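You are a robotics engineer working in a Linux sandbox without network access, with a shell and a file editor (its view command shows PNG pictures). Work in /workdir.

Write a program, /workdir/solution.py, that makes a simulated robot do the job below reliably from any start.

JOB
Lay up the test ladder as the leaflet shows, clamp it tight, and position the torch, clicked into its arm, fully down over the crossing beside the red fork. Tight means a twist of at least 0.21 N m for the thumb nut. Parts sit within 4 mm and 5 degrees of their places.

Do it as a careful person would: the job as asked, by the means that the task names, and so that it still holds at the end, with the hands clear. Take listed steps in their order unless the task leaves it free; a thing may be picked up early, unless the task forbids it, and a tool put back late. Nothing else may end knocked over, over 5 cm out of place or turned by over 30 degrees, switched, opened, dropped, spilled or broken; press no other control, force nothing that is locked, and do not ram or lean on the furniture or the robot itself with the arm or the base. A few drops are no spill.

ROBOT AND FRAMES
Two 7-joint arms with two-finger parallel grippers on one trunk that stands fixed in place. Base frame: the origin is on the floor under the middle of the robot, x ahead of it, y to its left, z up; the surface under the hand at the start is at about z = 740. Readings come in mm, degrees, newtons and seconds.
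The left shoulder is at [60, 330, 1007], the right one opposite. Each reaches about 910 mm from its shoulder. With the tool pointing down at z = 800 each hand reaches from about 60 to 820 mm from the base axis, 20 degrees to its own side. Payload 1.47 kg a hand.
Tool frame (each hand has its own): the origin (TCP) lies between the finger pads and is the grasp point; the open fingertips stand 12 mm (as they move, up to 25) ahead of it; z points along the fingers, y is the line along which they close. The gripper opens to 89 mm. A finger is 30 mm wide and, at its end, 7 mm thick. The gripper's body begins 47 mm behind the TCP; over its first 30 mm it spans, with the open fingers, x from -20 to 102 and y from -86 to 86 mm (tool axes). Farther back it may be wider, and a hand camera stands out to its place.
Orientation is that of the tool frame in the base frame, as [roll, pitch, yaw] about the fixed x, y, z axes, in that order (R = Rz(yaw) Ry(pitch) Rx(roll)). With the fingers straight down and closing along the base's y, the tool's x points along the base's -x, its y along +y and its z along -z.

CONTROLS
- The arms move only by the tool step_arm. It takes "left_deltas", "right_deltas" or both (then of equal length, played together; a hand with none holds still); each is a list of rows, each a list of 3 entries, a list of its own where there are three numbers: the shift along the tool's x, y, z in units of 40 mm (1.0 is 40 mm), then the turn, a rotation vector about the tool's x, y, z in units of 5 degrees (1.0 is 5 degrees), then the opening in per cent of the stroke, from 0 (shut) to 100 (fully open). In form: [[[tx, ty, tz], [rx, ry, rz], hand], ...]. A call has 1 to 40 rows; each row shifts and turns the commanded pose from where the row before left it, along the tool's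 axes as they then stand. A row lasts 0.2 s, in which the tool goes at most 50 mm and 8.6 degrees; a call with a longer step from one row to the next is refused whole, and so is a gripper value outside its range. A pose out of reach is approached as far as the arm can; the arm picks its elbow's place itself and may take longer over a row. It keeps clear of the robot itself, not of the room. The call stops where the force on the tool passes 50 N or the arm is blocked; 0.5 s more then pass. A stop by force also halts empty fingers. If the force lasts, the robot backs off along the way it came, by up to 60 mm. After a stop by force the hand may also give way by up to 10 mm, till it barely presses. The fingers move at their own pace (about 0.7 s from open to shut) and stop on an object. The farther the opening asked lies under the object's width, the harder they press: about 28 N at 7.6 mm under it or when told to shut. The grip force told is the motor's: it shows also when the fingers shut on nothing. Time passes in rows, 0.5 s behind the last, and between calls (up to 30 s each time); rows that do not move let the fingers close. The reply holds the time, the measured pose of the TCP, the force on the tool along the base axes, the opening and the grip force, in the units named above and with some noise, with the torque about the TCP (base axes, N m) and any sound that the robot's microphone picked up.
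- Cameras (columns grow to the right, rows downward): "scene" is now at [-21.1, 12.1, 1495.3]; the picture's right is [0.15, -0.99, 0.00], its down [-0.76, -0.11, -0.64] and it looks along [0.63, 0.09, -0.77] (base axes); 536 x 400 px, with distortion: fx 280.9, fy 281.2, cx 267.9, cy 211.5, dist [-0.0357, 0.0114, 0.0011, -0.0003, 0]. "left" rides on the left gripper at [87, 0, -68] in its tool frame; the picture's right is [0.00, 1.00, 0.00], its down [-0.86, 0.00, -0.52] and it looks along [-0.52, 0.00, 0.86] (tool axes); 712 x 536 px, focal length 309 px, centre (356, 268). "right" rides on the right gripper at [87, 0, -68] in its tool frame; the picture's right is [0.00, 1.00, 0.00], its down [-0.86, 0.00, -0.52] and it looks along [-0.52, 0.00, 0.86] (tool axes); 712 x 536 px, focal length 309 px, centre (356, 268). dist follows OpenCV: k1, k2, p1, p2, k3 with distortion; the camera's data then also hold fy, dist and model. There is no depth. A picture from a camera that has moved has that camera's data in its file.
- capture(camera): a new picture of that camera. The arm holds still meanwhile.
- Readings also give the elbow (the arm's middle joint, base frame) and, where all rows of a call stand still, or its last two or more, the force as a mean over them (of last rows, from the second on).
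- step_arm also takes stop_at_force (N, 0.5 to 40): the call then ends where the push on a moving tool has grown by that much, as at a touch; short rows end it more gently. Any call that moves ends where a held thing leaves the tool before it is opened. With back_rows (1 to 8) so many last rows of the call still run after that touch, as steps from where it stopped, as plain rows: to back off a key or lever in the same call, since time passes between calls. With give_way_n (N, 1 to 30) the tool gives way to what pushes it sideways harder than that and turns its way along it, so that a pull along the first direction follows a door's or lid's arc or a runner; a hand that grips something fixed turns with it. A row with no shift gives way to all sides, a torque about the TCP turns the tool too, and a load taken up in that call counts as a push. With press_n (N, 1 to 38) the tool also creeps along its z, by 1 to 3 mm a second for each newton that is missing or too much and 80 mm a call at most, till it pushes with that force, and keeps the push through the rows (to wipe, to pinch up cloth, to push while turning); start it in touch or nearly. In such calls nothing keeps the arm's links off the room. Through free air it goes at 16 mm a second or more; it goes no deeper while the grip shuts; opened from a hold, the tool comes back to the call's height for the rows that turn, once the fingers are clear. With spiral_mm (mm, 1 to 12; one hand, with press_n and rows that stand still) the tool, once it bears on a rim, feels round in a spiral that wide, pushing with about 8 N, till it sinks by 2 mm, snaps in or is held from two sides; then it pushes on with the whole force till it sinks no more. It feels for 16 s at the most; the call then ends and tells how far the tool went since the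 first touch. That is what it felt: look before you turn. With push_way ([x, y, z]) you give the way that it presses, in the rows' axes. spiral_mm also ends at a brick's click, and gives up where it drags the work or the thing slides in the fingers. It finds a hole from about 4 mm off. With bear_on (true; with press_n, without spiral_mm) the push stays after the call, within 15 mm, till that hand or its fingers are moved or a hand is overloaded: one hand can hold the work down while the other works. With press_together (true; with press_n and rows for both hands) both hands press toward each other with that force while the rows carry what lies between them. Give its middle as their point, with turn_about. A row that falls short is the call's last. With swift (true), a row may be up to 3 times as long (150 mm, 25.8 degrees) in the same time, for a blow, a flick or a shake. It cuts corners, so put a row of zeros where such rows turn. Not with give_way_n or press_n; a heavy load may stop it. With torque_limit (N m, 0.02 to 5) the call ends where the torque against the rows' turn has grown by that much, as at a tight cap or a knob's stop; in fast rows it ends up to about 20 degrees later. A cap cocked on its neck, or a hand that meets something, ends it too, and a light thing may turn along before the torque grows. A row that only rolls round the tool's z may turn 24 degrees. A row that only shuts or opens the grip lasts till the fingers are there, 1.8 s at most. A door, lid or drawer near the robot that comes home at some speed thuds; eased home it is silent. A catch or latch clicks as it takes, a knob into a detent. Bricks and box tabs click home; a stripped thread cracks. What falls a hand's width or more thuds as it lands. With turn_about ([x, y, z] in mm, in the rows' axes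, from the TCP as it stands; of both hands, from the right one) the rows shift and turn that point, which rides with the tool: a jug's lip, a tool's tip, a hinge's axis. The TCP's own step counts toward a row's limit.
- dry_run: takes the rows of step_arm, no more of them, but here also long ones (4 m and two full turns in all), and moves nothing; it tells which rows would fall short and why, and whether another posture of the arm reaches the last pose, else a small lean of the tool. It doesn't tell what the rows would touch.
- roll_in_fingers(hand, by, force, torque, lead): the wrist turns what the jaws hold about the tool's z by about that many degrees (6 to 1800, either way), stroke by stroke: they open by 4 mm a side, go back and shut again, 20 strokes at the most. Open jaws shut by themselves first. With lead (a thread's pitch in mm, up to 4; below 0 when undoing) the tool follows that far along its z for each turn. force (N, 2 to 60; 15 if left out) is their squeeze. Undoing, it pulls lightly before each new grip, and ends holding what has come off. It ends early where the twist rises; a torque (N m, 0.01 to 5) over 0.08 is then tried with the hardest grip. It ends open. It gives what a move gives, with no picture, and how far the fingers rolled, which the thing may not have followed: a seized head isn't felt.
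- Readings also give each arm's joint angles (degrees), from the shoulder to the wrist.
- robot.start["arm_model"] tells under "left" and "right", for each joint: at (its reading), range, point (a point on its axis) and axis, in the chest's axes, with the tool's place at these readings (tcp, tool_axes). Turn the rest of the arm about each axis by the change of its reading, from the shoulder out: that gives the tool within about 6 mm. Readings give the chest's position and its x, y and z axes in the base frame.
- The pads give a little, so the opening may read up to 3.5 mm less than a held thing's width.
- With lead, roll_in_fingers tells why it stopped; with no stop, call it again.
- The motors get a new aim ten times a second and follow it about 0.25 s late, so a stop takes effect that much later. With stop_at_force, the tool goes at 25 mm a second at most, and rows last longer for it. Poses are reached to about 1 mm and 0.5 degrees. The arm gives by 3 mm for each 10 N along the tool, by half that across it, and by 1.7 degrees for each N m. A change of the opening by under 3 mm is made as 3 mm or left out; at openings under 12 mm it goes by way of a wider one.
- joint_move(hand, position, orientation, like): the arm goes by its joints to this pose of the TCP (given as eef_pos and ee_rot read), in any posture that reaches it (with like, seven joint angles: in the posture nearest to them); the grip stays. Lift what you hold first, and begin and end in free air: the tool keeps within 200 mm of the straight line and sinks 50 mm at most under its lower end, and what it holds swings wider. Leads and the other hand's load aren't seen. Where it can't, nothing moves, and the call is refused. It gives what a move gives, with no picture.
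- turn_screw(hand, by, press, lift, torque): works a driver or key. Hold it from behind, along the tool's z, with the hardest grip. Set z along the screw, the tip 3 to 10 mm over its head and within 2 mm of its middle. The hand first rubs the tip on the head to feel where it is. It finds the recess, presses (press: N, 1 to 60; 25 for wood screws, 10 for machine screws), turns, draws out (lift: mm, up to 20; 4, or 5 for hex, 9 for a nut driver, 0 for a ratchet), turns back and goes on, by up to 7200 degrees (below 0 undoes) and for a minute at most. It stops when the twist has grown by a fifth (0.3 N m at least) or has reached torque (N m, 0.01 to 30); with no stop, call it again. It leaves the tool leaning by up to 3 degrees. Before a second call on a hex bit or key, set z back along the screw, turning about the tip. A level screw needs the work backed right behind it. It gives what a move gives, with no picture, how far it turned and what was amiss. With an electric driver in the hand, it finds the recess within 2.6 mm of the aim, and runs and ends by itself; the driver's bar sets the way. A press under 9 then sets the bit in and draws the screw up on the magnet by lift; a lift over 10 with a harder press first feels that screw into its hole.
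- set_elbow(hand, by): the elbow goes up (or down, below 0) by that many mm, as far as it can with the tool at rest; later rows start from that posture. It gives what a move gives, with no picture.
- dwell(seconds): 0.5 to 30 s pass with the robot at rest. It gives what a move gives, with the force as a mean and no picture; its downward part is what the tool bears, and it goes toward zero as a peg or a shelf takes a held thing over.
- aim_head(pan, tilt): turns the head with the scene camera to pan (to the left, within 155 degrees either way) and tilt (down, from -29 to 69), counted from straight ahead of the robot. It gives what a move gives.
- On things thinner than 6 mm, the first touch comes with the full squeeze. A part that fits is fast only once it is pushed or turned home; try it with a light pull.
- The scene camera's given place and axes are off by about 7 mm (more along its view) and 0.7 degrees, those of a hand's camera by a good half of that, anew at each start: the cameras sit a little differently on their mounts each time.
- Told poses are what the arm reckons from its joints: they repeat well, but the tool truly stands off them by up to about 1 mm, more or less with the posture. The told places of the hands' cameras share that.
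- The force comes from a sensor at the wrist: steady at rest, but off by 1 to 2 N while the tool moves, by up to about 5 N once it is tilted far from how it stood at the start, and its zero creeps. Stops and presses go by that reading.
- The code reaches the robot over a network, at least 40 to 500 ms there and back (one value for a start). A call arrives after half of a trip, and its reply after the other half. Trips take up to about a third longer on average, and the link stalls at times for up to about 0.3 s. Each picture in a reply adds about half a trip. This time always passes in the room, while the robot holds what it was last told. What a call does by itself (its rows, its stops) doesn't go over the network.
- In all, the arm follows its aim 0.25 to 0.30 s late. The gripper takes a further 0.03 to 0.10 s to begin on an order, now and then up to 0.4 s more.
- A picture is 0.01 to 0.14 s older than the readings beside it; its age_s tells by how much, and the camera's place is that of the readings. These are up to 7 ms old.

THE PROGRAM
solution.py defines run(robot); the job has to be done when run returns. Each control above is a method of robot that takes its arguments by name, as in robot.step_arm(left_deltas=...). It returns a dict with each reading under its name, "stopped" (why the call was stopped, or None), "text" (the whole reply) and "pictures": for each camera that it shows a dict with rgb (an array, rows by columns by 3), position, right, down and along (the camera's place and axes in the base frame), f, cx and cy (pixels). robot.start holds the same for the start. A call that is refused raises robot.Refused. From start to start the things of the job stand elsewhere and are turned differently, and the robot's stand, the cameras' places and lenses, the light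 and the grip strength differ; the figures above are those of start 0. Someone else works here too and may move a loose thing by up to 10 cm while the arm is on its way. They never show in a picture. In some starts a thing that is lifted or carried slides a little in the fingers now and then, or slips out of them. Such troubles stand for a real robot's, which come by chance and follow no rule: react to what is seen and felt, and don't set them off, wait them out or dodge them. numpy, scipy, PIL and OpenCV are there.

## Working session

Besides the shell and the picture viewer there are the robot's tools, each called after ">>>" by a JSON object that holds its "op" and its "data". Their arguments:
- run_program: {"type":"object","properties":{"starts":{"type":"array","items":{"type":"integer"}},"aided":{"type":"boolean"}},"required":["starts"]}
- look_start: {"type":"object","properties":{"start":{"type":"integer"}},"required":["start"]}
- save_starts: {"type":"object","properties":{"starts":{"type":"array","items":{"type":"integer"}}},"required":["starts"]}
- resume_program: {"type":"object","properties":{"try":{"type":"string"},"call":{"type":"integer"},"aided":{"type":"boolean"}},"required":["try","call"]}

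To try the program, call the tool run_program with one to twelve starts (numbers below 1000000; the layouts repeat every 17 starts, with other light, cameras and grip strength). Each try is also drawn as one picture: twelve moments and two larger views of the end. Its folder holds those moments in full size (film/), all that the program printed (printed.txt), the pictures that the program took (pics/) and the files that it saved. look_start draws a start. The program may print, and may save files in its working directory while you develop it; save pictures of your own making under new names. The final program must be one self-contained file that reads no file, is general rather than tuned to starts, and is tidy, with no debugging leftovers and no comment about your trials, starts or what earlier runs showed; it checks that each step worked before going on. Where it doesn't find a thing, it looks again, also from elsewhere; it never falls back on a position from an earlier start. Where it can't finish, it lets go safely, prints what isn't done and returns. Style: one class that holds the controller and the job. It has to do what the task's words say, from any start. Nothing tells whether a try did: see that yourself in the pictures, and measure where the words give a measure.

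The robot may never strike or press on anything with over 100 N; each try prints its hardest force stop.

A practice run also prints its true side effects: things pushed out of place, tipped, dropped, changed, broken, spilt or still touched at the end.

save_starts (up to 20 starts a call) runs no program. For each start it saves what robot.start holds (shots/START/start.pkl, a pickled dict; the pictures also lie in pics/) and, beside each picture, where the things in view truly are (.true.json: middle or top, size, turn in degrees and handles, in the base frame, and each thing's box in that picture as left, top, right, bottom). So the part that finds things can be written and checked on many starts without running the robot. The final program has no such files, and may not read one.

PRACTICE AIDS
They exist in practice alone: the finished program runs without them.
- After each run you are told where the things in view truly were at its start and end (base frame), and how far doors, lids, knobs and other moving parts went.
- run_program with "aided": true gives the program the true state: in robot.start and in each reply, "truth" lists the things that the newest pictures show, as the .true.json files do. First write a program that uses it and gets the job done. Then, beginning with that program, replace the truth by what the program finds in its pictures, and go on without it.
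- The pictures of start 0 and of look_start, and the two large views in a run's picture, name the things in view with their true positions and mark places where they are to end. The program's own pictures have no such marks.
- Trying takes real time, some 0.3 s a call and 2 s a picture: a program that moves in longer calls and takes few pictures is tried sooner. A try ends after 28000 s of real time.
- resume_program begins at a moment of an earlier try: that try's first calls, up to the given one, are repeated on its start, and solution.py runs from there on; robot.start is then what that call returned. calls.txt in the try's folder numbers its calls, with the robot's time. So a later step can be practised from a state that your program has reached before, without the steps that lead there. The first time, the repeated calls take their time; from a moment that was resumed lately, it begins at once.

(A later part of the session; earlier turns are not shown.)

```bash
cd /workdir; cat src/c_move.py src/d_look.py
```

```text
# ---------------------------------------------------------------- the robot at work

def explore(start, end, passable):
    """Stops from start to end, found by growing a tree of passable legs from each; None if the trees never meet."""
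    chance, ends, trees = np.random.default_rng(0), np.array([start, end]), ([[start]], [[end]])
    turns = [*ends[:, :3, :3], *((swing(pose[:3, 2], -Z) @ pose)[:3, :3] for pose in ends)]

    def nearest(tree, pose):
        tips = np.array([way[-1] for way in tree])
        return tree[np.argmin(np.linalg.norm((tips - pose) * (50, 50, 50, 1), axis=(1, 2)))]

    for attempt in range(900):
        tree, target = trees[attempt % 2], np.eye(4)
        target[:3, 3] = chance.uniform(ends[:, :3, 3].min(0) - (220, 150, 0), ends[:, :3, 3].max(0) + (80, 150, 90 + attempt / 2))
        target[:3, :3] = turns[chance.integers(4)]
        way = nearest(tree, target)
        stop, reach = way[-1].copy(), chance.choice((25, 50, 100))
        stop[:3, 3] += reach * unit(target[:3, 3] - stop[:3, 3] if chance.random() < 0.7 else chance.normal(size=3) + Z)
        stop = stop @ turn(turn_vector(np.linalg.inv(stop) @ target), chance.choice((0, 0, 0.25, 1)))
        if passable(way[-1], stop):
            tree.append(way + [stop])
            other = nearest(trees[1 - attempt % 2], stop)
            if passable(stop, other[-1]):
                stops, kept = (tree[-1] + other[::-1])[::-1 if attempt % 2 else 1], [0]
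                while kept[-1] < len(stops) - 1:
                    farther = range(len(stops) - 1, kept[-1] + 1, -1)
                    kept.append(next((k for k in farther if passable(stops[kept[-1]], stops[k])), kept[-1] + 1))
                return [stops[k] for k in kept[1:]]
    return None


class LadderJob:
    """The controller of both arms and the job that they do."""

    def __init__(self, robot):
        self.robot, self.readings = robot, robot.start
        chest = np.array(robot.start["chest position"])
        self.shoulders = {hand: chest + robot.start["arm_model"][hand]["point"][0] for hand in HANDS}
        self.aims = {hand: self.told_pose(hand) for hand in HANDS}
        self.gaps = {hand: STROKE for hand in HANDS}
        self.jig = {hand: np.eye(4) for hand in HANDS}
        self.mounts = {hand: np.eye(4) for hand in HANDS}
        self.balances = {hand: np.zeros(3) for hand in HANDS}
        self.hands, self.parked, self.parts = list(HANDS), set(), []
        self.fixtures, self.stand = fixture_solids(), stand_solids(0, 0)
        self.setting, self.sunk, self.clicked = np.zeros(2), 0.0, False
        self.clues, self.tight, self.inspected = [], [], None
        self.begun = self.doubted = False
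        self.leaflet = leaflet_solids(shift(205, 60, BENCH), 330)
        self.skins, self.failures, self.load = {}, [], None

    # ------------------------------------------------------------ moving

    def call(self, control, **arguments):
        self.readings = getattr(self.robot, control)(**arguments)
        self.clicked |= "snap" in str(self.readings.get("heard"))
        return self.readings["stopped"]

    def told_pose(self, hand):
        """The tool's pose in the base frame."""
        pose = shift(*self.readings[hand + "_eef_pos"])
        pose[:3, :3] = Rotation.from_euler("xyz", self.readings[hand + "_ee_rot"], degrees=True).as_matrix()
        return pose

    def pose(self, hand):
        return np.linalg.inv(self.jig[hand]) @ self.told_pose(hand)

    def aim(self, hand):
        return np.linalg.inv(self.jig[hand]) @ self.aims[hand]

    def down(self, hand):
        """The way down, in the tool's axes."""
        return (-Z @ self.aim(hand)[:3, :3]).tolist()

    def gap(self, hand):
        return self.readings[hand + "_finger_gap"]

    def shoulder(self, hand):
        return apply(np.linalg.inv(self.jig[hand]), self.shoulders[hand])

    def wrist_angle(self, hand):
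        """The last joint's angle, counted about the way back along the tool."""
        model = self.robot.start["arm_model"][hand]
        return -self.readings[hand + "_joint angles"][6] * np.sign(np.dot(model["axis"][6], model["tool_axes"][2]))

    def posture(self, hand, poses):
        """How an arm with its elbow up would stand at these poses, and how near it is to its limits."""
        shoulder = self.shoulder(hand)
        across, along = poses[..., :3, 0], poses[..., :3, 2]
        forearm = behind = poses[..., :3, 3] - 247 * along - shoulder
        for _ in range(4):
            out = unit(forearm - dot(forearm, along)[..., None] * along)
            wrist = behind - 76 * out
            span = np.linalg.norm(wrist, axis=-1, keepdims=True)
            line = wrist / span
            up = unit(Z - line * line[..., 2:])
            bend = np.arccos(np.clip((span ** 2 + 351.2 ** 2 - 297.7 ** 2) / (702.4 * span), -1, 1)) + np.radians(12.75)
            forearm = np.cos(bend) * line - np.sin(bend) * up
        span, elbow = span[..., 0], wrist - 351.2 * forearm
        back, free = -dot(elbow[..., :2], unit(wrist[..., :2])), FENCE - shoulder[1]
        roll = np.degrees(np.arctan2(dot(np.cross(across, out), along), dot(out, across)))
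        twist, pitch = angle_between(np.cross(forearm, along), np.cross(up, line)), angle_between(forearm, along)
        strain = np.max([ramp(span, 600, 646), ramp(span, 290, 220), ramp(abs(roll), 120, 166),
                         ramp(twist, 60, 110), ramp(pitch, 30, 12), ramp(pitch, 130, 160),
                         ramp(back, free - 160, free - 90)], 0)
        return Record(strain=strain, roll=roll, wrist=wrist + shoulder, forearm=forearm)

    def leg(self, hand, start, end, roll, step=38.0):
        """Poses from start to end that keep the last joint, now at `roll`, within its range; and its last angle."""
        lean = swing(start[:3, 2], end[:3, 2])
        spin = turn_vector(np.linalg.inv(lean @ start) @ end)[2]
        wanted = float(self.posture(hand, end).roll)
        if abs(wanted - roll + spin) > 200:
            spin -= 360 * np.sign(wanted - roll + spin)
        lean, shoulder = turn_vector(lean), self.shoulder(hand)[:2]
        track = np.linspace(start[:3, 3], end[:3, 3], 40)
        if np.linalg.norm(end[:2, 3] - start[:2, 3]) > 150:
            radii = np.linspace(*(np.linalg.norm(pose[:2, 3] - shoulder) for pose in (start, end)), 40)
            track[:, :2] = shoulder + unit(track[:, :2] - shoulder) * radii[:, None]
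        marks = np.concatenate([[0], np.cumsum(np.linalg.norm(np.diff(track, axis=0), axis=1) + 1e-9)])
        count = int(np.ceil(max(marks[-1] / step, np.hypot(np.linalg.norm(lean), spin) / 6.6, 1)))
        shares = np.arange(1, count + 1)[:, None] / count
        shares = (shares + shares ** 2 * (3 - 2 * shares)) / 2
        poses = np.tile(np.eye(4), (count, 1, 1))
        poses[:, :3, :3] = (Rotation.from_rotvec(shares * lean, degrees=True).as_matrix() @ start[:3, :3]
                            @ Rotation.from_rotvec(shares * spin * Z, degrees=True).as_matrix())
        poses[:, :3, 3] = np.column_stack([np.interp(shares[:, 0] * marks[-1], marks, line) for line in track.T])
        return poses, wanted

    def path(self, hand, start, stops, step=38.0):
        roll, poses = float(self.posture(hand, start).roll), []
        if np.allclose(start, self.aim(hand), atol=0.01):
            roll += 360 * round((self.wrist_angle(hand) - roll) / 360)
        for stop in stops:
            leg, roll = self.leg(hand, start, stop, roll, step)
            poses, start = poses + list(leg), stop
        return np.array(poses)

    def rows(self, hand, poses):
        steps = np.linalg.inv([self.aim(hand), *poses[:-1]]) @ poses
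        opening = float(np.clip(100 * self.gaps[hand] / STROKE, 0, 100))
        return [[(step[:3, 3] / 40).tolist(), (spin / 5).tolist(), opening] for step, spin in zip(steps, turn_vector(steps))]

    def play(self, hand, poses, **options):
        """Run the tool through these poses; tells why it stopped, if it did."""
        self.parked.discard(hand)
        rows, stopped = self.rows(hand, poses), None
        while rows and not stopped:
            stopped, rows = self.call("step_arm", **{hand + "_deltas": rows[:40]}, **options), rows[40:]
        self.aims[hand] = self.told_pose(hand) if stopped else self.jig[hand] @ poses[-1]
        return stopped

    def settle(self, hand):
        """In free air, take the tool's pose for its aim if the two have come apart; tells by how much they had."""
        miss = np.linalg.inv(self.aims[hand]) @ self.told_pose(hand)
        miss = max(np.linalg.norm(miss[:3, 3]), 1.6 * np.linalg.norm(turn_vector(miss)))
        if miss > 1.6:
            self.aims[hand] = self.told_pose(hand)
        return miss

    def move(self, hand, *stops, step=38.0):
        """Go through free air."""
        stopped = self.play(hand, np.array([*self.path(hand, self.aim(hand), stops, step), stops[-1]]))
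        if stopped:
            raise RuntimeError(f"the {hand} hand was stopped: {stopped}")
        if self.settle(hand) > 8:
            raise RuntimeError(f"the {hand} hand fell short of its goal")

    def raise_elbow(self, hand):
        """Undo the twist that the shoulder gathers from move to move."""
        if abs(self.readings[hand + "_joint angles"][2]) > 30:
            self.call("set_elbow", hand=hand, by=150)
            self.aims[hand] = self.told_pose(hand)

    def feel(self, hand, goal, force=4.5):
        """Go slowly toward the goal till something is touched; tells how far short of it the tool stands."""
        short = np.inf
        for step in (4.0, 2.0, 2.0):
            stopped = self.play(hand, self.path(hand, self.aim(hand), [goal], step), stop_at_force=force)
            if stopped and "as much as was asked" not in stopped:
                raise RuntimeError(f"the {hand} hand was stopped: {stopped}")
            before, short = short, float(np.linalg.norm(self.pose(hand)[:3, 3] - goal[:3, 3]))
            if not stopped or short < 2.5 or short > before - 3:
                break
        return short

    def spiral(self, hand):
        """Push straight down and feel round for a hole or a stud."""
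        self.play(hand, np.array([self.aim(hand)] * 4), press_n=9, push_way=self.down(hand), spiral_mm=5)
        self.aims[hand] = self.told_pose(hand)

    def steer(self, hand, goal):
        """Bring a tool that drags something over the goal, aiming past it by what friction holds it back."""
        for _ in range(5):
            miss = (goal - self.pose(hand))[:2, 3]
            if 0.7 < np.linalg.norm(miss) < 12:
                self.play(hand, np.array([shift(*0.8 * miss, 0) @ self.aim(hand)] * 2))

    def set_gap(self, hand, gap):
        self.gaps[hand] = gap
        self.play(hand, np.array([self.aim(hand)] * 2))

    # ------------------------------------------------------------ keeping clear

    def loose_solids(self, *left_out):
        return [solid for part in self.parts if not any(part is other for other in left_out)
                for solid in placed(part.pose, part.kind.solids)]

    def world(self, *left_out):
        """All known solids but those of the parts left out. A torch that is missing may stand in its holder or ring."""
        solids = self.fixtures + self.stand + self.leaflet + self.loose_solids(*left_out)
        if self.missing(TORCH) and not (self.load and self.load.kind is TORCH):
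            solids += placed(IN_HOLDER, TORCH.solids) + placed(ring_pose(*self.setting, self.sunk), TORCH.solids) * self.begun
        return bundle(solids)

    def hand_points(self, gap):
        gap = round(gap)
        if gap not in self.skins:
            self.skins[gap] = np.concatenate(
                [skin(finger_solids(gap), 4), skin(linkage_solids(gap), 8), skin(HAND_BODY, 14)])
        return self.skins[gap]

    def hand_corners(self, gap):
        return np.concatenate([solid.corners for solid in finger_solids(gap) + linkage_solids(gap) + HAND_BODY])

    def rooms(self, hand, poses, points, world, enough=15.0):
        """Pose by pose, the clearance of these points of the tool and of the wrist."""
        arm = self.posture(hand, poses)
        for pose, wrist, forearm in zip(poses, arm.wrist, arm.forearm):
            balls = np.array([apply(pose, -220 * Z), apply(pose, -255 * Z), wrist, wrist - 70 * forearm, wrist - 140 * forearm])
            yield min(clearance(apply(pose, points), world, enough), clearance(balls, world, 55 + enough) - 55)

    def clear(self, hand, poses, points, world, needed):
        rooms = self.rooms(hand, poses, points, world, max(np.max(needed) + 1, 3))
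        return all(room >= need for room, need in zip(rooms, np.broadcast_to(needed, len(poses))))

    def route(self, hand, start, end, gap, world, load=None):
        """The stops of a low, clear way between two poses, or None. A load stays over the bench."""
        ends, points, margin, growth, front = np.array([start, end]), self.hand_points(gap), 12.0, 0.07, -np.inf
        if load:
            points = np.concatenate([points, apply(load.held, load.kind.points)])
            margin, growth, front = 14 + 0.07 * load.kind.half, 0.12, min(*ends[:, 0, 3], -140) - 3
        at_ends = np.array(list(self.rooms(hand, ends, points, world, margin)))
        allowed = max(0.999, self.posture(hand, start).strain + 0.01)

        def passable(*stops):
            poses = self.path(hand, stops[0], stops[1:], 18.0)
            distances = np.linalg.norm(poses[:, None, :3, 3] - ends[:, :3, 3], axis=2)
            needed = np.minimum((at_ends - 1.5 + growth * distances).min(1), margin)
            return (poses[:, 0, 3].min() > front and self.posture(hand, poses).strain.max() <= allowed
                    and self.clear(hand, poses, points, world, needed))

        if not load and passable(start, end):
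            return [end]
        detours = product((30, 60, 100, 140, 190), (0, 60, 130), (0, 70), (0, 70))
        for rise, pull, *backs in sorted(detours, key=lambda detour: np.dot(detour, (1, 0.4, 1.5, 1.5))):
            first, last = (pose @ shift(0, 0, -back) for pose, back in zip(ends, backs))
            high = [first.copy(), last.copy()]
            for stop in high:
                stop[:2, 3] += pull * unit((self.shoulder(hand) - stop[:3, 3])[:2])
                stop[0, 3], stop[2, 3] = max(stop[0, 3], front + 3), max(first[2, 3], last[2, 3]) + rise
            stops = [first] * bool(backs[0]) + high + [last] * bool(backs[1]) + [end]
            if passable(start, *stops):
                return stops
        return explore(start, end, passable)

    def in_reach(self, hand, stops):
        poses = self.path(hand, self.aim(hand), stops)
        poses = poses[np.unique(np.linspace(0, len(poses) - 1, 40).round().astype(int))]
        return "every row is in reach" in self.robot.dry_run(**{hand + "_deltas": self.rows(hand, poses)})

    def way_to(self, hand, goal):
        """A clear way for the hand and what it holds that the arm can follow, or None."""
        stops = self.route(hand, self.aim(hand), goal, max(self.gap(hand), self.gaps[hand]), self.world(), self.load)
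        return stops if stops and self.in_reach(hand, stops) else None

    def travel(self, hand, goal, onward):
        """Go to the goal, from where the tool is to go on to the pose `onward`."""
        self.park(other_hand(hand))
        stops = self.way_to(hand, goal)
        if stops is None:
            self.failures.append((hand, onward))
            raise RuntimeError(f"the {hand} hand has no clear way")
        self.move(hand, *stops)
        self.raise_elbow(hand)

    def park(self, hand):
        """Take an idle hand up and aside, out of the other's way."""
        if hand in self.parked:
            return
        side, shoulder = (1 if hand == "left" else -1), self.shoulder(hand)
        heading = side * max(12.0, np.degrees(np.arctan2(620 - side * shoulder[1], -shoulder[0])))
        goal = shift(*shoulder[:2], 1060) @ turn(Z, heading) @ shift(410, 0, 0) @ turn(Z, 100 * side) @ turn(Y, 180)
        self.gaps[hand] = STROKE if self.gaps[hand] == 0 else self.gaps[hand]
        stops = self.route(hand, self.aim(hand), goal, self.gaps[hand], self.world())
        self.move(hand, *(stops or [shift(0, 0, 80) @ self.aim(hand), goal]))
        self.raise_elbow(hand)
        self.parked.add(hand)

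    # ------------------------------------------------------------ looking

    def look(self, hand):
        view = make_view(self.robot.capture(camera=hand)["pictures"][hand])
        view.hand, view.gap, view.tool = hand, self.gap(hand), self.told_pose(hand)
        return self.prepare(view)

    def prepare(self, view):
        """Give a view its calibrated pose, what the fixtures would look like in it, and its colour balance."""
        to_jig = np.linalg.inv(self.jig[view.hand])
        view.pose = to_jig @ view.told @ self.mounts[view.hand]
        hand = placed(to_jig @ view.tool, finger_solids(view.gap) + linkage_solids(view.gap) + HAND_BODY[:1])
        depth, tint = render(view, self.fixtures + self.stand + self.leaflet + hand)
        view.depth, view.tint = view.bare = cv2.erode(depth, np.ones((3, 3))), tint
        view.maps = {}
        balance = colour_balance(view)
        view.balance = self.balances[view.hand] = self.balances[view.hand] if balance is None else balance
        return view

    def viewpoints(self, hand, target, distance, direction=-Z, insist=1.0, apart_from=(), showing=(), roll=None):
        """Tool poses from which the hand's camera sees the target, the handiest first.

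        The camera should look along `direction`, from another side than the places in `apart_from`, and have the
        points in `showing` in its picture, clear of the fingers.
        """
        here = self.aim(hand)
        turns = np.array([here[:3, :3], *LOOKING_TURNS])[:, None]
        rays = np.array([unit(np.array([-np.tan(back), np.tan(side), 1]))
                         for back, side in product(np.radians([4, 18, 32]), np.radians([0, -22, 22]))])
        sights = np.einsum("tsij,sj->tsi", turns, rays)
        poses = np.tile(np.eye(4), (*sights.shape[:2], 1, 1))
        poses[..., :3, :3], poses[..., :3, 3] = turns, target - distance * sights - turns @ CAMERA
        poses, sights = poses.reshape(-1, 4, 4), sights.reshape(-1, 3)
        arm = self.posture(hand, poses)
        costs = (insist * angle_between(sights, direction) + 0.25 * angle_between(poses[:, :3, 2], -Z) + 30 * arm.strain
                 + 0.04 * np.linalg.norm(poses[:, :3, 3] - here[:3, 3], axis=1)
                 + np.tile(np.abs(rays[:, 1]), len(turns)) * 12)
        if roll is None:
            costs += 0.1 * abs(arm.roll - self.wrist_angle(hand)) + 0.15 * angle_between(poses[:, :3, 2], here[:3, 2])
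        else:
            costs += 0.6 * abs(arm.roll - roll)
        for camera in apart_from:
            costs += 3 * np.maximum(0, 30 - angle_between(sights, target - camera))
        for point in showing:
            seen = (np.einsum("pi,pij->pj", point - poses[:, :3, 3], poses[:, :3, :3]) - CAMERA) @ CAMERA_AXES.T
            right, down = np.abs(seen[:, 0]) / np.abs(seen[:, 2]), seen[:, 1] / np.abs(seen[:, 2])
            costs += 35 * ((right > 1.02) | (down < -0.75) | (down > 0.03 + 0.6 * np.maximum(0, right - 0.35)))
        world, points = self.world(), self.hand_points(max(self.gap(hand), self.gaps[hand]))
        walls = bundle(self.fixtures + self.stand + self.leaflet)
        for k in np.argsort(costs):
            if arm.strain[k] < 0.9 and poses[k, 2, 3] > 840 and self.clear(hand, poses[k:k + 1], points, world, 14) \
                    and clearance(target - np.outer(np.arange(25, distance, 6), sights[k]), walls, 5) > 2:
                yield poses[k]

    def look_at(self, hand, target, distance, **wishes):
        """Take a picture of the target; None if this hand cannot."""
        self.park(other_hand(hand))
        for pose in islice(self.viewpoints(hand, np.asarray(target, float), distance, **wishes), 6):
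            stops = self.way_to(hand, pose)
            if stops:
                self.move(hand, *stops)
                self.raise_elbow(hand)
                return self.look(hand)
        return None

    def nearest_hands(self, point):
        return sorted(self.hands, key=lambda hand: np.linalg.norm(point - self.shoulder(hand)))

    # ------------------------------------------------------------ the jig and the cameras

    def calibrate(self, hand, views, reaches):
        """Fit the jig's pose and the camera's mount to the plate, the rail and the holes; tells how well they fit."""
        landmarks = [([PLATE_SOLID], "plate", 9, 0.5), ([RAIL_SOLID], "rail", 9, 0.5)]
        landmarks += [(placed(hole, [rod(5.5, (-0.1, 0))]), "hole", 3, 1.0) for hole in HOLES]
        jig = self.jig[hand]
        centre = shift(0, 0, PLATE)
        spread = np.array([30, 30, 2, 0.15, 0.15, 5, 4, 4, 4, 0.4, 0.4, 0.4])

        def settle(values):
            self.jig[hand] = jig @ centre @ shift(*values[:3]) @ turn(values[3:6]) @ np.linalg.inv(centre)
            self.mounts[hand] = shift(*values[6:9]) @ turn(values[9:])
            for view in views:
                view.pose = np.linalg.inv(self.jig[hand]) @ view.told @ self.mounts[hand]

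        def misfits(values):
            settle(values)
            return np.concatenate([weight * edges.strength * dot(project(view, edges.points)[0] - edges.pixels, edges.normals)
                                   for view, edges, weight in found] + [2 * values / spread])

        values = np.concatenate([np.zeros(6), self.mounts[hand][:3, 3], turn_vector(self.mounts[hand])])
        for reach in reaches:
            found = [(view, find_edges(view, solids, colour, reach, spacing), weight)
                     for view in map(self.prepare, views) for solids, colour, spacing, weight in landmarks]
            values = least_squares(misfits, values, loss="soft_l1", f_scale=reach / 6, x_scale=spread, max_nfev=12).x
            settle(values)
        for view in views:
            self.prepare(view)
        return support([edges for _, edges, _ in found])

    def find_jig(self):
        pictures = self.robot.start["pictures"]
        for attempt in range(len(SEARCH_PLACES) + 1):
            views = {name: make_view(picture) for name, picture in pictures.items()}
            for score, pose in sorted((match_jig(view) for view in views.values()), key=lambda match: -match[0]):
                for hand in sorted(HANDS, key=lambda hand: np.linalg.norm(views[hand].told[:2, 3] - pose[:2, 3])):
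                    view = views[hand]
                    view.hand, view.gap, view.tool = hand, self.gap(hand), self.told_pose(hand)
                    self.jig[hand], self.mounts[hand] = pose, np.eye(4)
                    if score > 0.35 and self.calibrate(hand, [view], (14, 9, 5, 3)) > 0.55:
                        self.jig[other_hand(hand)], self.mounts[other_hand(hand)] = self.jig[hand], np.eye(4)
                        return
            if attempt < len(SEARCH_PLACES):
                pictures = self.look_around(*SEARCH_PLACES[attempt])
        raise RuntimeError("the jig was not found")

    def look_around(self, left, right, pan):
        """Pictures of all cameras, with the hands held high at these places across the robot."""
        for hand, across in zip(HANDS, (left, right)):
            self.jig[hand] = np.eye(4)
            self.move(hand, shift(380, across, 1100) @ turn(Z, 60 if hand == "left" else -60) @ turn(Y, 180))
        self.call("aim_head", pan=pan, tilt=52)
        return {name: self.robot.capture(camera=name)["pictures"][name] for name in ("scene", *HANDS)}

    def calibrate_hands(self):
        """Let each hand that reaches the jig look at it from all round; returns the pictures."""
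        centre, views = np.array([-29.0, 0.0, PLATE]), []
        self.hands = [hand for hand in self.nearest_hands(centre)
                      if np.linalg.norm((centre - self.shoulder(hand))[:2]) < 800]
        for hand in self.hands[::-1]:
            side, own = np.sign(self.wrist_angle(hand)), []
            for roll, lean in ((130, 20), (65, 0), (0, 20), (-65, 0), (-130, 20)):
                direction = turn(Z, 1.4 * roll)[:3, :3] @ turn(Y, lean)[:3, :3] @ -Z
                view = self.look_at(hand, centre, 235, direction=direction, insist=0.3, roll=side * roll,
                                    apart_from=[view.pose[:3, 3] for view in own[-1:]])
                own += [view] if view else []
            if len(own) < 3 or self.calibrate(hand, own, (14, 8, 4, 3)) < 0.6:
                self.hands.remove(hand)
            else:
                views += own
        if not self.hands:
            raise RuntimeError("no hand could measure the jig")
        return views
```

```bash
cd /workdir; cat src/e_survey.py src/f_find.py src/f_track.py
```

```text
    def survey(self, places, earlier=()):
        """Look at each place from two sides other than those of the earlier views; returns all the views."""
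        views = list(earlier)
        for place in sorted(np.array(places, float), key=lambda place: self.hands.index(self.nearest_hands(place)[0])):
            cameras, count = [view.pose[:3, 3] for view in best_views(earlier, place, 2)], len(views)
            for hand in np.repeat(self.nearest_hands(place), 2).tolist():
                view = len(views) < count + 2 and self.look_at(hand, place, 230, insist=0.6, apart_from=cameras)
                if view:
                    views.append(view)
                    cameras.append(view.pose[:3, 3])
        return views

    def look_across(self, hand, part, tool):
        """A near picture of a part along the line on which the tool closes, to go with the one from the tool."""
        centre, across = part.pose[:3, 3], unit(tool[:3, 1] * (1, 1, 0))
        across *= np.copysign(0.7, dot(across, centre - self.shoulder(hand)))
        return self.look_at(hand, centre, 150 + part.kind.half / 2, direction=across - Z, insist=0.8,
                            apart_from=[apply(tool, CAMERA - HOVER * Z)],
                            showing=apply(part.pose, spine(part.kind, (-part.kind.half, part.kind.half))))

    # ------------------------------------------------------------ finding the parts

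    def find_leaflet(self, views):
        guess, self.leaflet = self.leaflet, []
        near = best_views([self.prepare(view) for view in views], np.array([240, 230, 750]), 2)
        near += best_views(views, np.array([240, -70, 750]), 2)
        pose, score = max((fit(near, LEAFLET, shift(x, y, BENCH), (25, 25, 12, 6, 3), (80, 80, 0.5, 0.1, 0.1, 15))
                           for x, y in product((225, 255, 285), (50, 90, 130))), key=lambda found: found[1])
        self.leaflet = placed(pose, LEAFLET.solids) if score > 0.25 else guess
        for view in views:
            self.prepare(view)

    def cover(self, views, *left_out):
        """Note in the views what the known parts hide, but for those left out."""
        for view in views:
            view.depth, view.tint = view.bare
            hide_behind(view, self.loose_solids(*left_out))
        return views

    def measure(self, views, guesses, *left_out):
        """The part that fits the views best, starting from guesses of its kind and pose."""
        kind, pose = guesses[0]
        sights = apply(pose, spine(kind, kind.half * np.array([0.6, -0.6] if kind.half > 50 else [0])))
        chosen = zip_longest(*(best_views(views, point, 5 - len(sights)) for point in sights))
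        views = list({id(view): view for view in chain(*chosen) if view}.values())
        if not views:
            return Record(kind=kind, pose=pose, seat=None, score=0.0)
        ground, others = bundle(self.fixtures), bundle(self.fixtures + self.stand + self.loose_solids(*left_out))

        def tried(kind, pose, reaches, count=None, **wishes):
            pose, score = fit(views[:count], kind, pose, reaches, **wishes)
            sunk = -clearance(apply(pose, kind.body), ground, 2)
            afloat = clearance(apply(pose, kind.points), others, 15)
            score -= 0.25 * wrong_side_up(views[:count], pose) if kind is NUT else 0
            return Record(kind=kind, pose=pose, seat=None, score=score - 0.05 * max(0, sunk - 1.5) - 0.02 * max(0, afloat - 1.5))

        def refined(kind, pose):
            if kind.half < 50 or kind is TORCH:
                return tried(kind, pose, (4, 2.5, 1.5, 1.5))
            pose, filled = slide(views, kind, fit(views, kind, pose, (5, 3))[0])
            part = tried(kind, pose, (4, 3, 2, 1.5))
            part.score *= ramp(filled, 0.3, 0.8)
            return part

        rough = sorted((tried(kind, pose, (10, 7, 4), 4) for kind, pose in guesses), key=lambda part: -part.score)
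        best = max((refined(part.kind, part.pose) for part in rough[:4]), key=lambda part: part.score)
        tidy = [(best.kind, *found) for found in tidy_poses(best.kind, best.pose)]
        if seat_near(kind, pose, TOLERANCE)[0] is not None:
            tidy += [(kind, *found) for found in tidy_poses(kind, pose)]
        for kind, pose, spread in tidy:
            part = tried(kind, pose, (4, 2.5, 1.5, 1.5), spread=spread)
            part.score += 0.1
            best = max(best, part, key=lambda part: part.score)
        best.score *= 1.0 if len(views) > 1 else 0.8
        best.seat = seat_near(best.kind, best.pose, TOLERANCE)[0]
        return best

    def missing(self, kind):
        return sum(count for other, count in STOCK if other is kind) - sum(part.kind is kind for part in self.parts)

    def candidates(self, views, colour, lift):
        """Fits of the missing parts wherever the views show this colour this high over the ground."""
        kinds = [kind for kind, _ in STOCK if kind.colour == colour and self.missing(kind)]
        if not kinds:
            return []
        ground, wanted = ground_plan(lift), sum(map(self.missing, kinds))
        plan = colour_plan(views, colour, ground)
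        if colour == "brass":
            guesses = [[(kind, shift(*ground[cell] - 8 * Z) @ pose) for kind in (PIN, NUT) for pose in kind.likely]
                       for cell in blob_peaks(plan, 2 * wanted + 2)]
        else:
            guesses = [[(kinds[0], shift(*ground[cell]) @ turn(Z, heading + flip) @ LYING) for flip in (0, 180)[:1 + (colour == "red")]]
                       for cell, heading in footprint_peaks(plan, kinds[0], 2 * wanted + 2)]
        if colour == "red":
            guesses += [[(TORCH, pose)] for pose in (IN_HOLDER, ring_pose(*self.setting, self.sunk))]
        guesses += [[(kind, seat)] for kind in kinds for seat in self.free_seats(kind) if self.begun and lift < 10]
        return [self.measure(views, group) for group in guesses]

    def detect(self, views):
        """Add to the known parts those missing ones that these views show, the surest first."""
        self.cover(views)
        for lift, needed in ((8, 0.65), (17, 0.6), (30, 0.6), (8, 0.5)):
            for colour in ("red", "blue", "rust", "dark", "silver", "brass"):
                for part in sorted(self.candidates(views, colour, lift), key=lambda part: -part.score):
                    if part.score > needed and self.missing(part.kind) and all(overlap(part, other) < 0.4 for other in self.parts):
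                        self.parts.append(part)
                        for view in views:
                            hide_behind(view, placed(part.pose, part.kind.solids))

    def measure_ring(self, views):
        """Note how the stand is set, by where the views show its ring; False if they don't."""
        believed, self.stand = ring_pose(*self.setting, self.sunk), self.stand[:-1]
        views = self.cover([self.prepare(view) for view in best_views(views, believed[:3, 3] + 5 * Z)])
        for offsets in ([(0, 0, 0)], product((-40, -20, 0, 20, 40), (-40, -20, 0, 20, 40), (0, -25))):
            fits = [fit(views, RING, shift(*offset) @ believed, (10, 6, 3, 2, 1.5), (15, 15, 8, 0.1, 0.1, 0.1))
                    for offset in offsets if len(views) > 1]
            pose, score = max(fits, key=lambda found: found[1], default=(believed, 0))
            if score > 0.5:
                break
        pose = pose if score > 0.5 else believed
        self.note_stand(stand_setting(pose[:3, 3]), RING_UP - pose[2, 3])
        for view in views:
            self.prepare(view)
        return score > 0.5

    def forget(self, part):
        self.parts = [other for other in self.parts if other is not part]

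    def lose(self, part):
        """Count a part as missing; its place is a clue for the search."""
        self.forget(part)
        self.clues.append(part.pose[:3, 3])

    def confirm(self, part, views):
        """Measure a part anew. It is lost if the views, above all the last, don't show it near its place or in its seat."""
        views = self.cover([view for view in views if view], part)
        if part.kind is SHORT_BAR and part.seat is not None and len(self.free_seats(RUNG)) < 3 \
                and slide(views, part.kind, part.seat, 0)[1] > 0.6:
            return True  # Under the rungs, this bar has no outline but that of its shadow.
        found = self.measure(views, [(part.kind, part.pose)], part)
        edges = find_edges(views[-1], placed(found.pose, part.kind.shown), part.kind.colour, 5, 3, 4.0)
        unseated = part.seat is not None and found.seat is not part.seat
        if found.score < 0.5 or unseated or (len(edges.borne) > 15 and support([edges]) < 0.25):
            self.lose(part)
            return False
        part.pose, part.seat = found.pose, found.seat
        return True

    def complete(self):
        return not any(self.missing(kind) for kind, _ in STOCK)

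    def search_near(self):
        """Look for missing parts where they were last known to be."""
        clues, self.clues, views = self.clues, [], []
        for _ in range(2):
            if clues and not self.complete():
                views = self.survey(clues, views)
                self.detect(views)

    def search_bench(self, kind):
        """Go over the bench, ever more closely, till all parts of this kind are found."""
        for places in (LADDER_PLACES, SURVEY_PLACES, *(FURTHER_PLACES[k:k + 6] for k in range(0, len(FURTHER_PLACES), 6))):
            self.detect(self.survey(places))
            if not self.missing(kind):
                return
        raise RuntimeError(f"a {kind.name} was not found")

    def inspect(self):
        """Check that all that was laid up still lies in its seat."""
        views = self.survey(LADDER_PLACES)
        for part in [part for part in self.parts if part.seat is not None]:
            self.confirm(part, views)
```

```bash
cd /workdir; cat src/g_plan.py
```

```text
    # ------------------------------------------------------------ planning

    def taboo(self, hand, tools):
        """What these tool poses cost for being like ones that have failed."""
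        failed = sum((np.einsum("...ij,ij", tools[..., :3, :3], tool[:3, :3]) > 2.9)
                     & (np.linalg.norm(tools[..., :3, 3] - tool[:3, 3], axis=-1) < 15)
                     for failed_hand, tool in self.failures if failed_hand == hand)
        return np.where(failed > 2, np.inf, 30.0 * failed)

    def lift(self, kind, pose):
        """How far a part at this pose has to go straight up before it is free."""
        points = apply(pose, kind.points)
        seated = kind is NUT or over_ladder(points) or clearance(points, bundle(self.fixtures + self.stand)) < -4
        return kind.lift if seated else 8.0

    def stances(self, hand, kind, grips, pose, drops=(0,)):
        """For each grip, the tool's poses on a part at this pose, and what they cost before clearances are counted."""
        lift = self.lift(kind, pose)
        poses = np.concatenate([raised(drop, squared(kind, pose)) @ kind.symmetries for drop in drops])
        tools = poses[None] @ grips[:, None]
        tilts = angle_between(tools[..., :3, 2], -Z)
        lowest = (tools[..., 2, :3] @ self.hand_corners(kind.gaps[-1]).T).min(-1) + tools[..., 2, 3]
        usable = (tilts < 68) & (lowest > BENCH - 0.6)
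        arm = self.posture(hand, np.array([tools[usable], raised(lift, tools[usable]), tools[usable] @ shift(0, 0, -HOVER)]))
        strain = arm.strain.max(0)
        costs = np.full(tilts.shape, np.inf)
        costs[usable] = np.where(strain < 0.96, 30 * strain + 0.02 * abs(arm.roll[0] - self.wrist_angle(hand)), np.inf)
        costs += 0.2 * tilts + 0.6 * np.maximum(0, tilts - 45) + 1.5 * np.repeat(drops, len(kind.symmetries))
        return Record(hand=hand, kind=kind, tools=tools, costs=costs + self.taboo(hand, tools), lift=lift)

    def roomiest(self, stances, grip, world, placing):
        """The cheapest tool pose for this grip once clearances are counted, with the opening to use there; or None."""
        hand, kind, costs, best = stances.hand, stances.kind, stances.costs[grip], None
        gaps = (kind.width + 10, kind.width + 4.2) if placing and kind is not TORCH else kind.gaps
        for k in np.argsort(costs)[:28]:
            if costs[k] >= (best.cost - 1 if best else np.inf):
                break
            tool = stances.tools[grip, k]
            lifted = np.array([raised(height, tool) for height in np.linspace(1.5, stances.lift, 3)])
            backed = raised(1.5, tool @ np.array([shift(0, 0, -back) for back in (0, 12, 28, HOVER)]))
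            if not self.clear(hand, lifted, self.hand_points(kind.width), world, 0.7):
                continue
            for gap, extra, needed in zip(gaps, (0, 5), (1.0, -1.6 if placing else 1.0)):
                if self.clear(hand, backed, self.hand_points(gap), world, needed):
                    ease = clearance(apply(raised(5, tool), self.hand_points(gap)), world, 5)
                    cost = costs[k] + extra + 3 * (5 - ease)
                    if not best or cost < best.cost:
                        best = Record(cost=cost, tool=tool, gap=gap, lift=stances.lift)
                    if ease > 3.5:
                        break
        return best

    def plan(self, part, goal, final, hands=None, own=None):
        """The best hand and grip to bring a part to the goal in one go, or None. It may have grips of its `own`."""
        kind, world, options, best = part.kind, self.world(part), [], None
        grips, grip_costs = (own or kind).grips, (own or kind).grip_costs
        for hand in hands or self.hands:
            picks = self.stances(hand, kind, grips, part.pose)
            puts = self.stances(hand, kind, grips, goal, kind.drops if final else (0,))
            extra = grip_costs + 8 * (hand in self.parked)
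            bounds = extra + picks.costs.min(1) + puts.costs.min(1)
            options += [(bound, extra[k], k, picks, puts) for k, bound in enumerate(bounds) if bound < np.inf]
        for bound, extra, k, picks, puts in sorted(options, key=lambda option: option[0]):
            if best and bound > best.cost - 8:
                break
            pick = self.roomiest(picks, k, world, False)
            put = pick and self.roomiest(puts, k, world, True)
            if put and (not best or extra + pick.cost + put.cost < best.cost):
                best = Record(cost=extra + pick.cost + put.cost, part=part, goal=goal, final=final, hand=picks.hand,
                              held=np.linalg.inv(grips[k]), pick=pick, put=put, own=own)
        return best

    def can_take(self, part, count=None):
        """Whether a hand can grip the part, if need be with one of only so many of its handiest grips."""
        world = self.world(part)
        for hand in self.hands:
            picks = self.stances(hand, part.kind, part.kind.grips, part.pose)
            if any(self.roomiest(picks, k, world, False) for k in np.argsort(part.kind.grip_costs + picks.costs.min(1))[:count]):
                return True
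        return False

    def waiting_places(self, part):
        """Free places on the bench for a part, with their costs: open to above, in easy reach, away from the edge."""
        kind = part.kind
        world = bundle(self.fixtures[1:] + self.stand + stand_solids(*HOME_SETTING) + self.leaflet + self.loose_solids(part))
        grid = np.array(list(product(np.arange(-172, 300, 16), np.arange(-620, 621, 20), [BENCH])))
        tall = world.high[:, 2] > 830
        outside = np.maximum(np.maximum(world.low[tall] - grid[:, None], grid[:, None] - world.high[tall]), 0)[..., :2]
        costs = 0.4 * np.maximum(0, 130 - np.linalg.norm(outside, axis=2).min(1)) + 0.3 * np.maximum(0, -140 - grid[:, 0])
        costs += 0.02 * np.linalg.norm(grid - part.pose[:3, 3], axis=1)
        for hand in self.hands:
            reach = np.linalg.norm((grid - self.shoulder(hand))[:, :2], axis=1)
            costs += 0.1 * np.maximum(0, reach - 620) + 0.3 * np.maximum(0, 340 - reach)
        places = [(-40, IN_HOLDER)] * (kind is TORCH)
        for rest in kind.rests:
            shape, found, steady = apply(rest, kind.points[::5]), [], kind is NUT and rest[2, 2] > 0.9
            extra = 0.05 * angle_between(rest[:3, 2], part.pose[:3, 2]) + 60 * (kind.rests[0][2, 2] - rest[2, 2] > 0.5)
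            for k in np.argsort(costs):
                points = shape + grid[k]
                if points[:, 0].min() > BENCH_X[0] + (20 if steady else 40) and np.abs(points[:, 1]).max() < 640 \
                        and all(np.linalg.norm(grid[k] - place) > 90 for place in found) \
                        and not over_ladder(points) and clearance(points, world, 18) > 17:
                    found.append(grid[k])
                    places.append((costs[k] + extra, shift(*grid[k]) @ rest))
                    if len(found) == (6 if rest[2, 2] > 0.9 else 2):
                        break
        return sorted((place for place in places if misplacement(kind, part.pose, place[1]) > 15), key=lambda place: place[0])

    def plan_aside(self, part, goals=(), own=None):
        """A way to set a part down so that it can go on to one of the goals, if any are given; or None.

        A nut that is merely turned nearer to upright counts as well.
        """
        if not (own or self.can_take(part)):
            return None
        origin, plans = part.pose, []
        for cost, place in self.waiting_places(part):
            if len(plans) == 2 or (plans and cost > plans[0].cost - 30):
                break
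            plan = self.plan(part, place, False, own=own)
            if plan:
                part.pose = place
                onward = first_of(self.plan(part, goal, True) for goal in goals)
                part.pose, righted = origin, part.kind is NUT and place[2, 2] > origin[2, 2] + 0.25
                plan.cost += cost + (onward.cost if onward else 40)
                plans += [plan] * bool(onward or righted or not goals)
        return min(plans, key=lambda plan: plan.cost, default=None)

    def free_seats(self, kind):
        """Where parts of this kind still have to be put, the places farthest to the robot's side first."""
        middle = np.mean([self.shoulder(hand)[1] for hand in self.hands])
        seats = [raised(THREAD_LENGTH * (kind is NUT), seat) for other, seats in LAYERS if other is kind
                 for seat in seats if not any(part.seat is seat for part in self.parts)]
        return sorted(seats, key=lambda seat: -abs(seat[1, 3] - middle))

    def plan_seating(self, parts, seats):
        """A way to bring one of these parts straight to one of the seats, or None."""
        for seat in seats:
            plans = []
            for part in sorted(parts, key=lambda part: np.linalg.norm(part.pose[:3, 3] - seat[:3, 3])):
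                others = self.loose_solids(part, *(other for other in self.parts if other.seat is not None))
                if not others or clearance(apply(seat, part.kind.points), bundle(others)) > 2:
                    plans += filter(None, [self.plan(part, seat, True)])
                if plans and plans[-1].cost < 45:
                    break
            if plans:
                return min(plans, key=lambda plan: plan.cost)
        return None

    def astray(self, kind):
        """The parts that lie in the ladder's way while those of this kind are laid, the topmost first."""
        due = [other.name for other, _ in LAYERS]
        due = due[:due.index(kind.name) + 1]
        return sorted((part for part in self.parts if (part.seat is None or part.kind.name not in due)
                       and over_ladder(apply(part.pose, part.kind.points))), key=lambda part: -part.pose[2, 3])

    def next_plan(self, kind, astray, loose):
        """The next move of a part that is astray, or else of a loose one of this kind, toward its seat; or None."""
        seats = self.free_seats(kind)
        for parts, goals in ((astray, []), (loose, seats[:2])):
            plan = self.plan_seating([part for part in parts if part.kind is kind and self.can_take(part)], seats)
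            plan = plan or first_of(self.plan_aside(part, goals) for part in parts)
            if plan:
                return plan
        return None

    def improvise(self, part, hands):
        """A grip made to measure for a pin or nut in a tight spot, or None. It may hold by the fingers' very corners."""
        kind, world, lift = part.kind, self.world(part), self.lift(part.kind, part.pose)
        base, points = squared(kind, part.pose), self.hand_points(kind.gaps[-1])
        low, high = np.unique(max(kind.solids, key=lambda solid: solid.corners[:, 0].max()).corners[:, 2])

        def grip(place, spin, lean, across, behind):
            return shift(0, 0, place) @ turn(Z, spin) @ turn(Y, lean) @ shift(across, 0, behind - fingertip(kind.width))

        def shortfall(values):
            tool, (place, _, _, across, behind) = base @ grip(*values), values
            if angle_between(tool[:3, 2], -Z) > 66:
                return 99.0
            poses = np.array([raised(lift, tool), *(tool @ shift(0, 0, -back) for back in (0, 20, HOVER))])
            strain, hand = min((self.posture(hand, poses).strain.max() + min(1, self.taboo(hand, tool) / 70), hand)
                               for hand in hands)
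            hold = min(15 - abs(across), behind, place - low + 1, high - place + 1)
            return 30 * max(0, strain - 0.9) - min(hold - 0.7, *self.rooms(hand, poses, points, world, 5))

        bounds, chance = np.array([(low, high), (0, 360), (0, 360), (-13, 13), (1.5, 8)]), np.random.default_rng(0)
        trials = chance.uniform(*bounds.T, (9000, 5))
        trials[:, 3:] = np.column_stack([chance.choice((-12, 0, 12), len(trials)), np.full(len(trials), 3)])
        trials = np.array(sorted(trials, key=shortfall)[:45]) + chance.normal(size=(45, 5)) * (0, 0, 0, 0.4, 0.4)
        best = min((differential_evolution(shortfall, bounds, init=group, maxiter=40, tol=0, polish=False, seed=0)
                    for group in (trials[:15], trials[15::2], trials[16::2])), key=lambda result: result.fun)
        return Record(grips=grip(*best.x)[None], grip_costs=np.zeros(1)) if best.fun < -1.05 else None

    def plan_pluck(self, part):
        """A way to get a pin or nut that no usual grip can take out into the open, or None."""
        own = part.kind in (PIN, NUT) and not self.can_take(part) and self.improvise(part, self.hands)
        return self.plan_aside(part, own=own) if own else None

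    def nudges(self, part):
        """Shifts along which a part can slide to where it is easily gripped, the shortest first."""
        origin, world = part.pose, self.world(part)
        points = apply(raised(3, origin), part.kind.points)
        room = min(clearance(points, world), 0.5) - 1
        for distance, heading in product((20, 40, 70, 110), range(0, 360, 30)):
            way = distance * turn(Z, heading)[:3, 0]
            if (points + way)[:, 0].min() > BENCH_X[0] + 20 and ground_height(*origin[:2, 3] + way[:2]) > points[:, 2].min() - 18 \
                    and all(clearance(points + share * way, world) > room for share in np.linspace(0, 1, distance // 5 + 1)):
                part.pose = shift(*way) @ origin
                easy, part.pose = self.can_take(part, 8), origin
                if easy:
                    yield way

    def plan_nudge(self, part):
        """A way to pull a part into the open by pressing on its top with the shut fingers, or None."""
        world, fingers, points = self.world(part), self.hand_points(0), apply(part.pose, part.kind.points)
        top = part.pose[:3, 3].copy()
        top[2] = points[np.linalg.norm((points - top)[:, :2], axis=1) < 10, 2].max()
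        tools = np.array([shift(*top) @ turn(Z, yaw) @ turn(Y, 180 + lean) @ shift(edge, 0, -fingertip(0))
                          for yaw in range(0, 360, 15)
                          for lean, edge in ((0, 0), (0, 11), (0, -11), (20, -15), (-20, 15), (40, -15), (-40, 15))])
        options = []
        for hand in self.hands:
            costs = 30 * self.posture(hand, tools).strain + 0.5 * angle_between(tools[:, :3, 2], -Z) + self.taboo(hand, tools)
            for cost, tool in zip(costs, tools):
                room = min(self.rooms(hand, tool @ [shift(0, 0, -back) for back in (0, 20, HOVER)], fingers, world, 5))
                options += [(cost - 3 * room, hand, tool)] * bool(room > 1.5 and cost < 70)
        for way in self.nudges(part) if options else ():
            for _, hand, tool in sorted(options, key=lambda option: option[0]):
                poses = self.path(hand, tool, [shift(*way) @ tool], 5.0)
                if self.posture(hand, poses).strain.max() < 0.96 and self.clear(hand, poses, fingers, world, 1.5):
                    return Record(part=part, hand=hand, tool=tool, gap=0, way=way)
        return None
```

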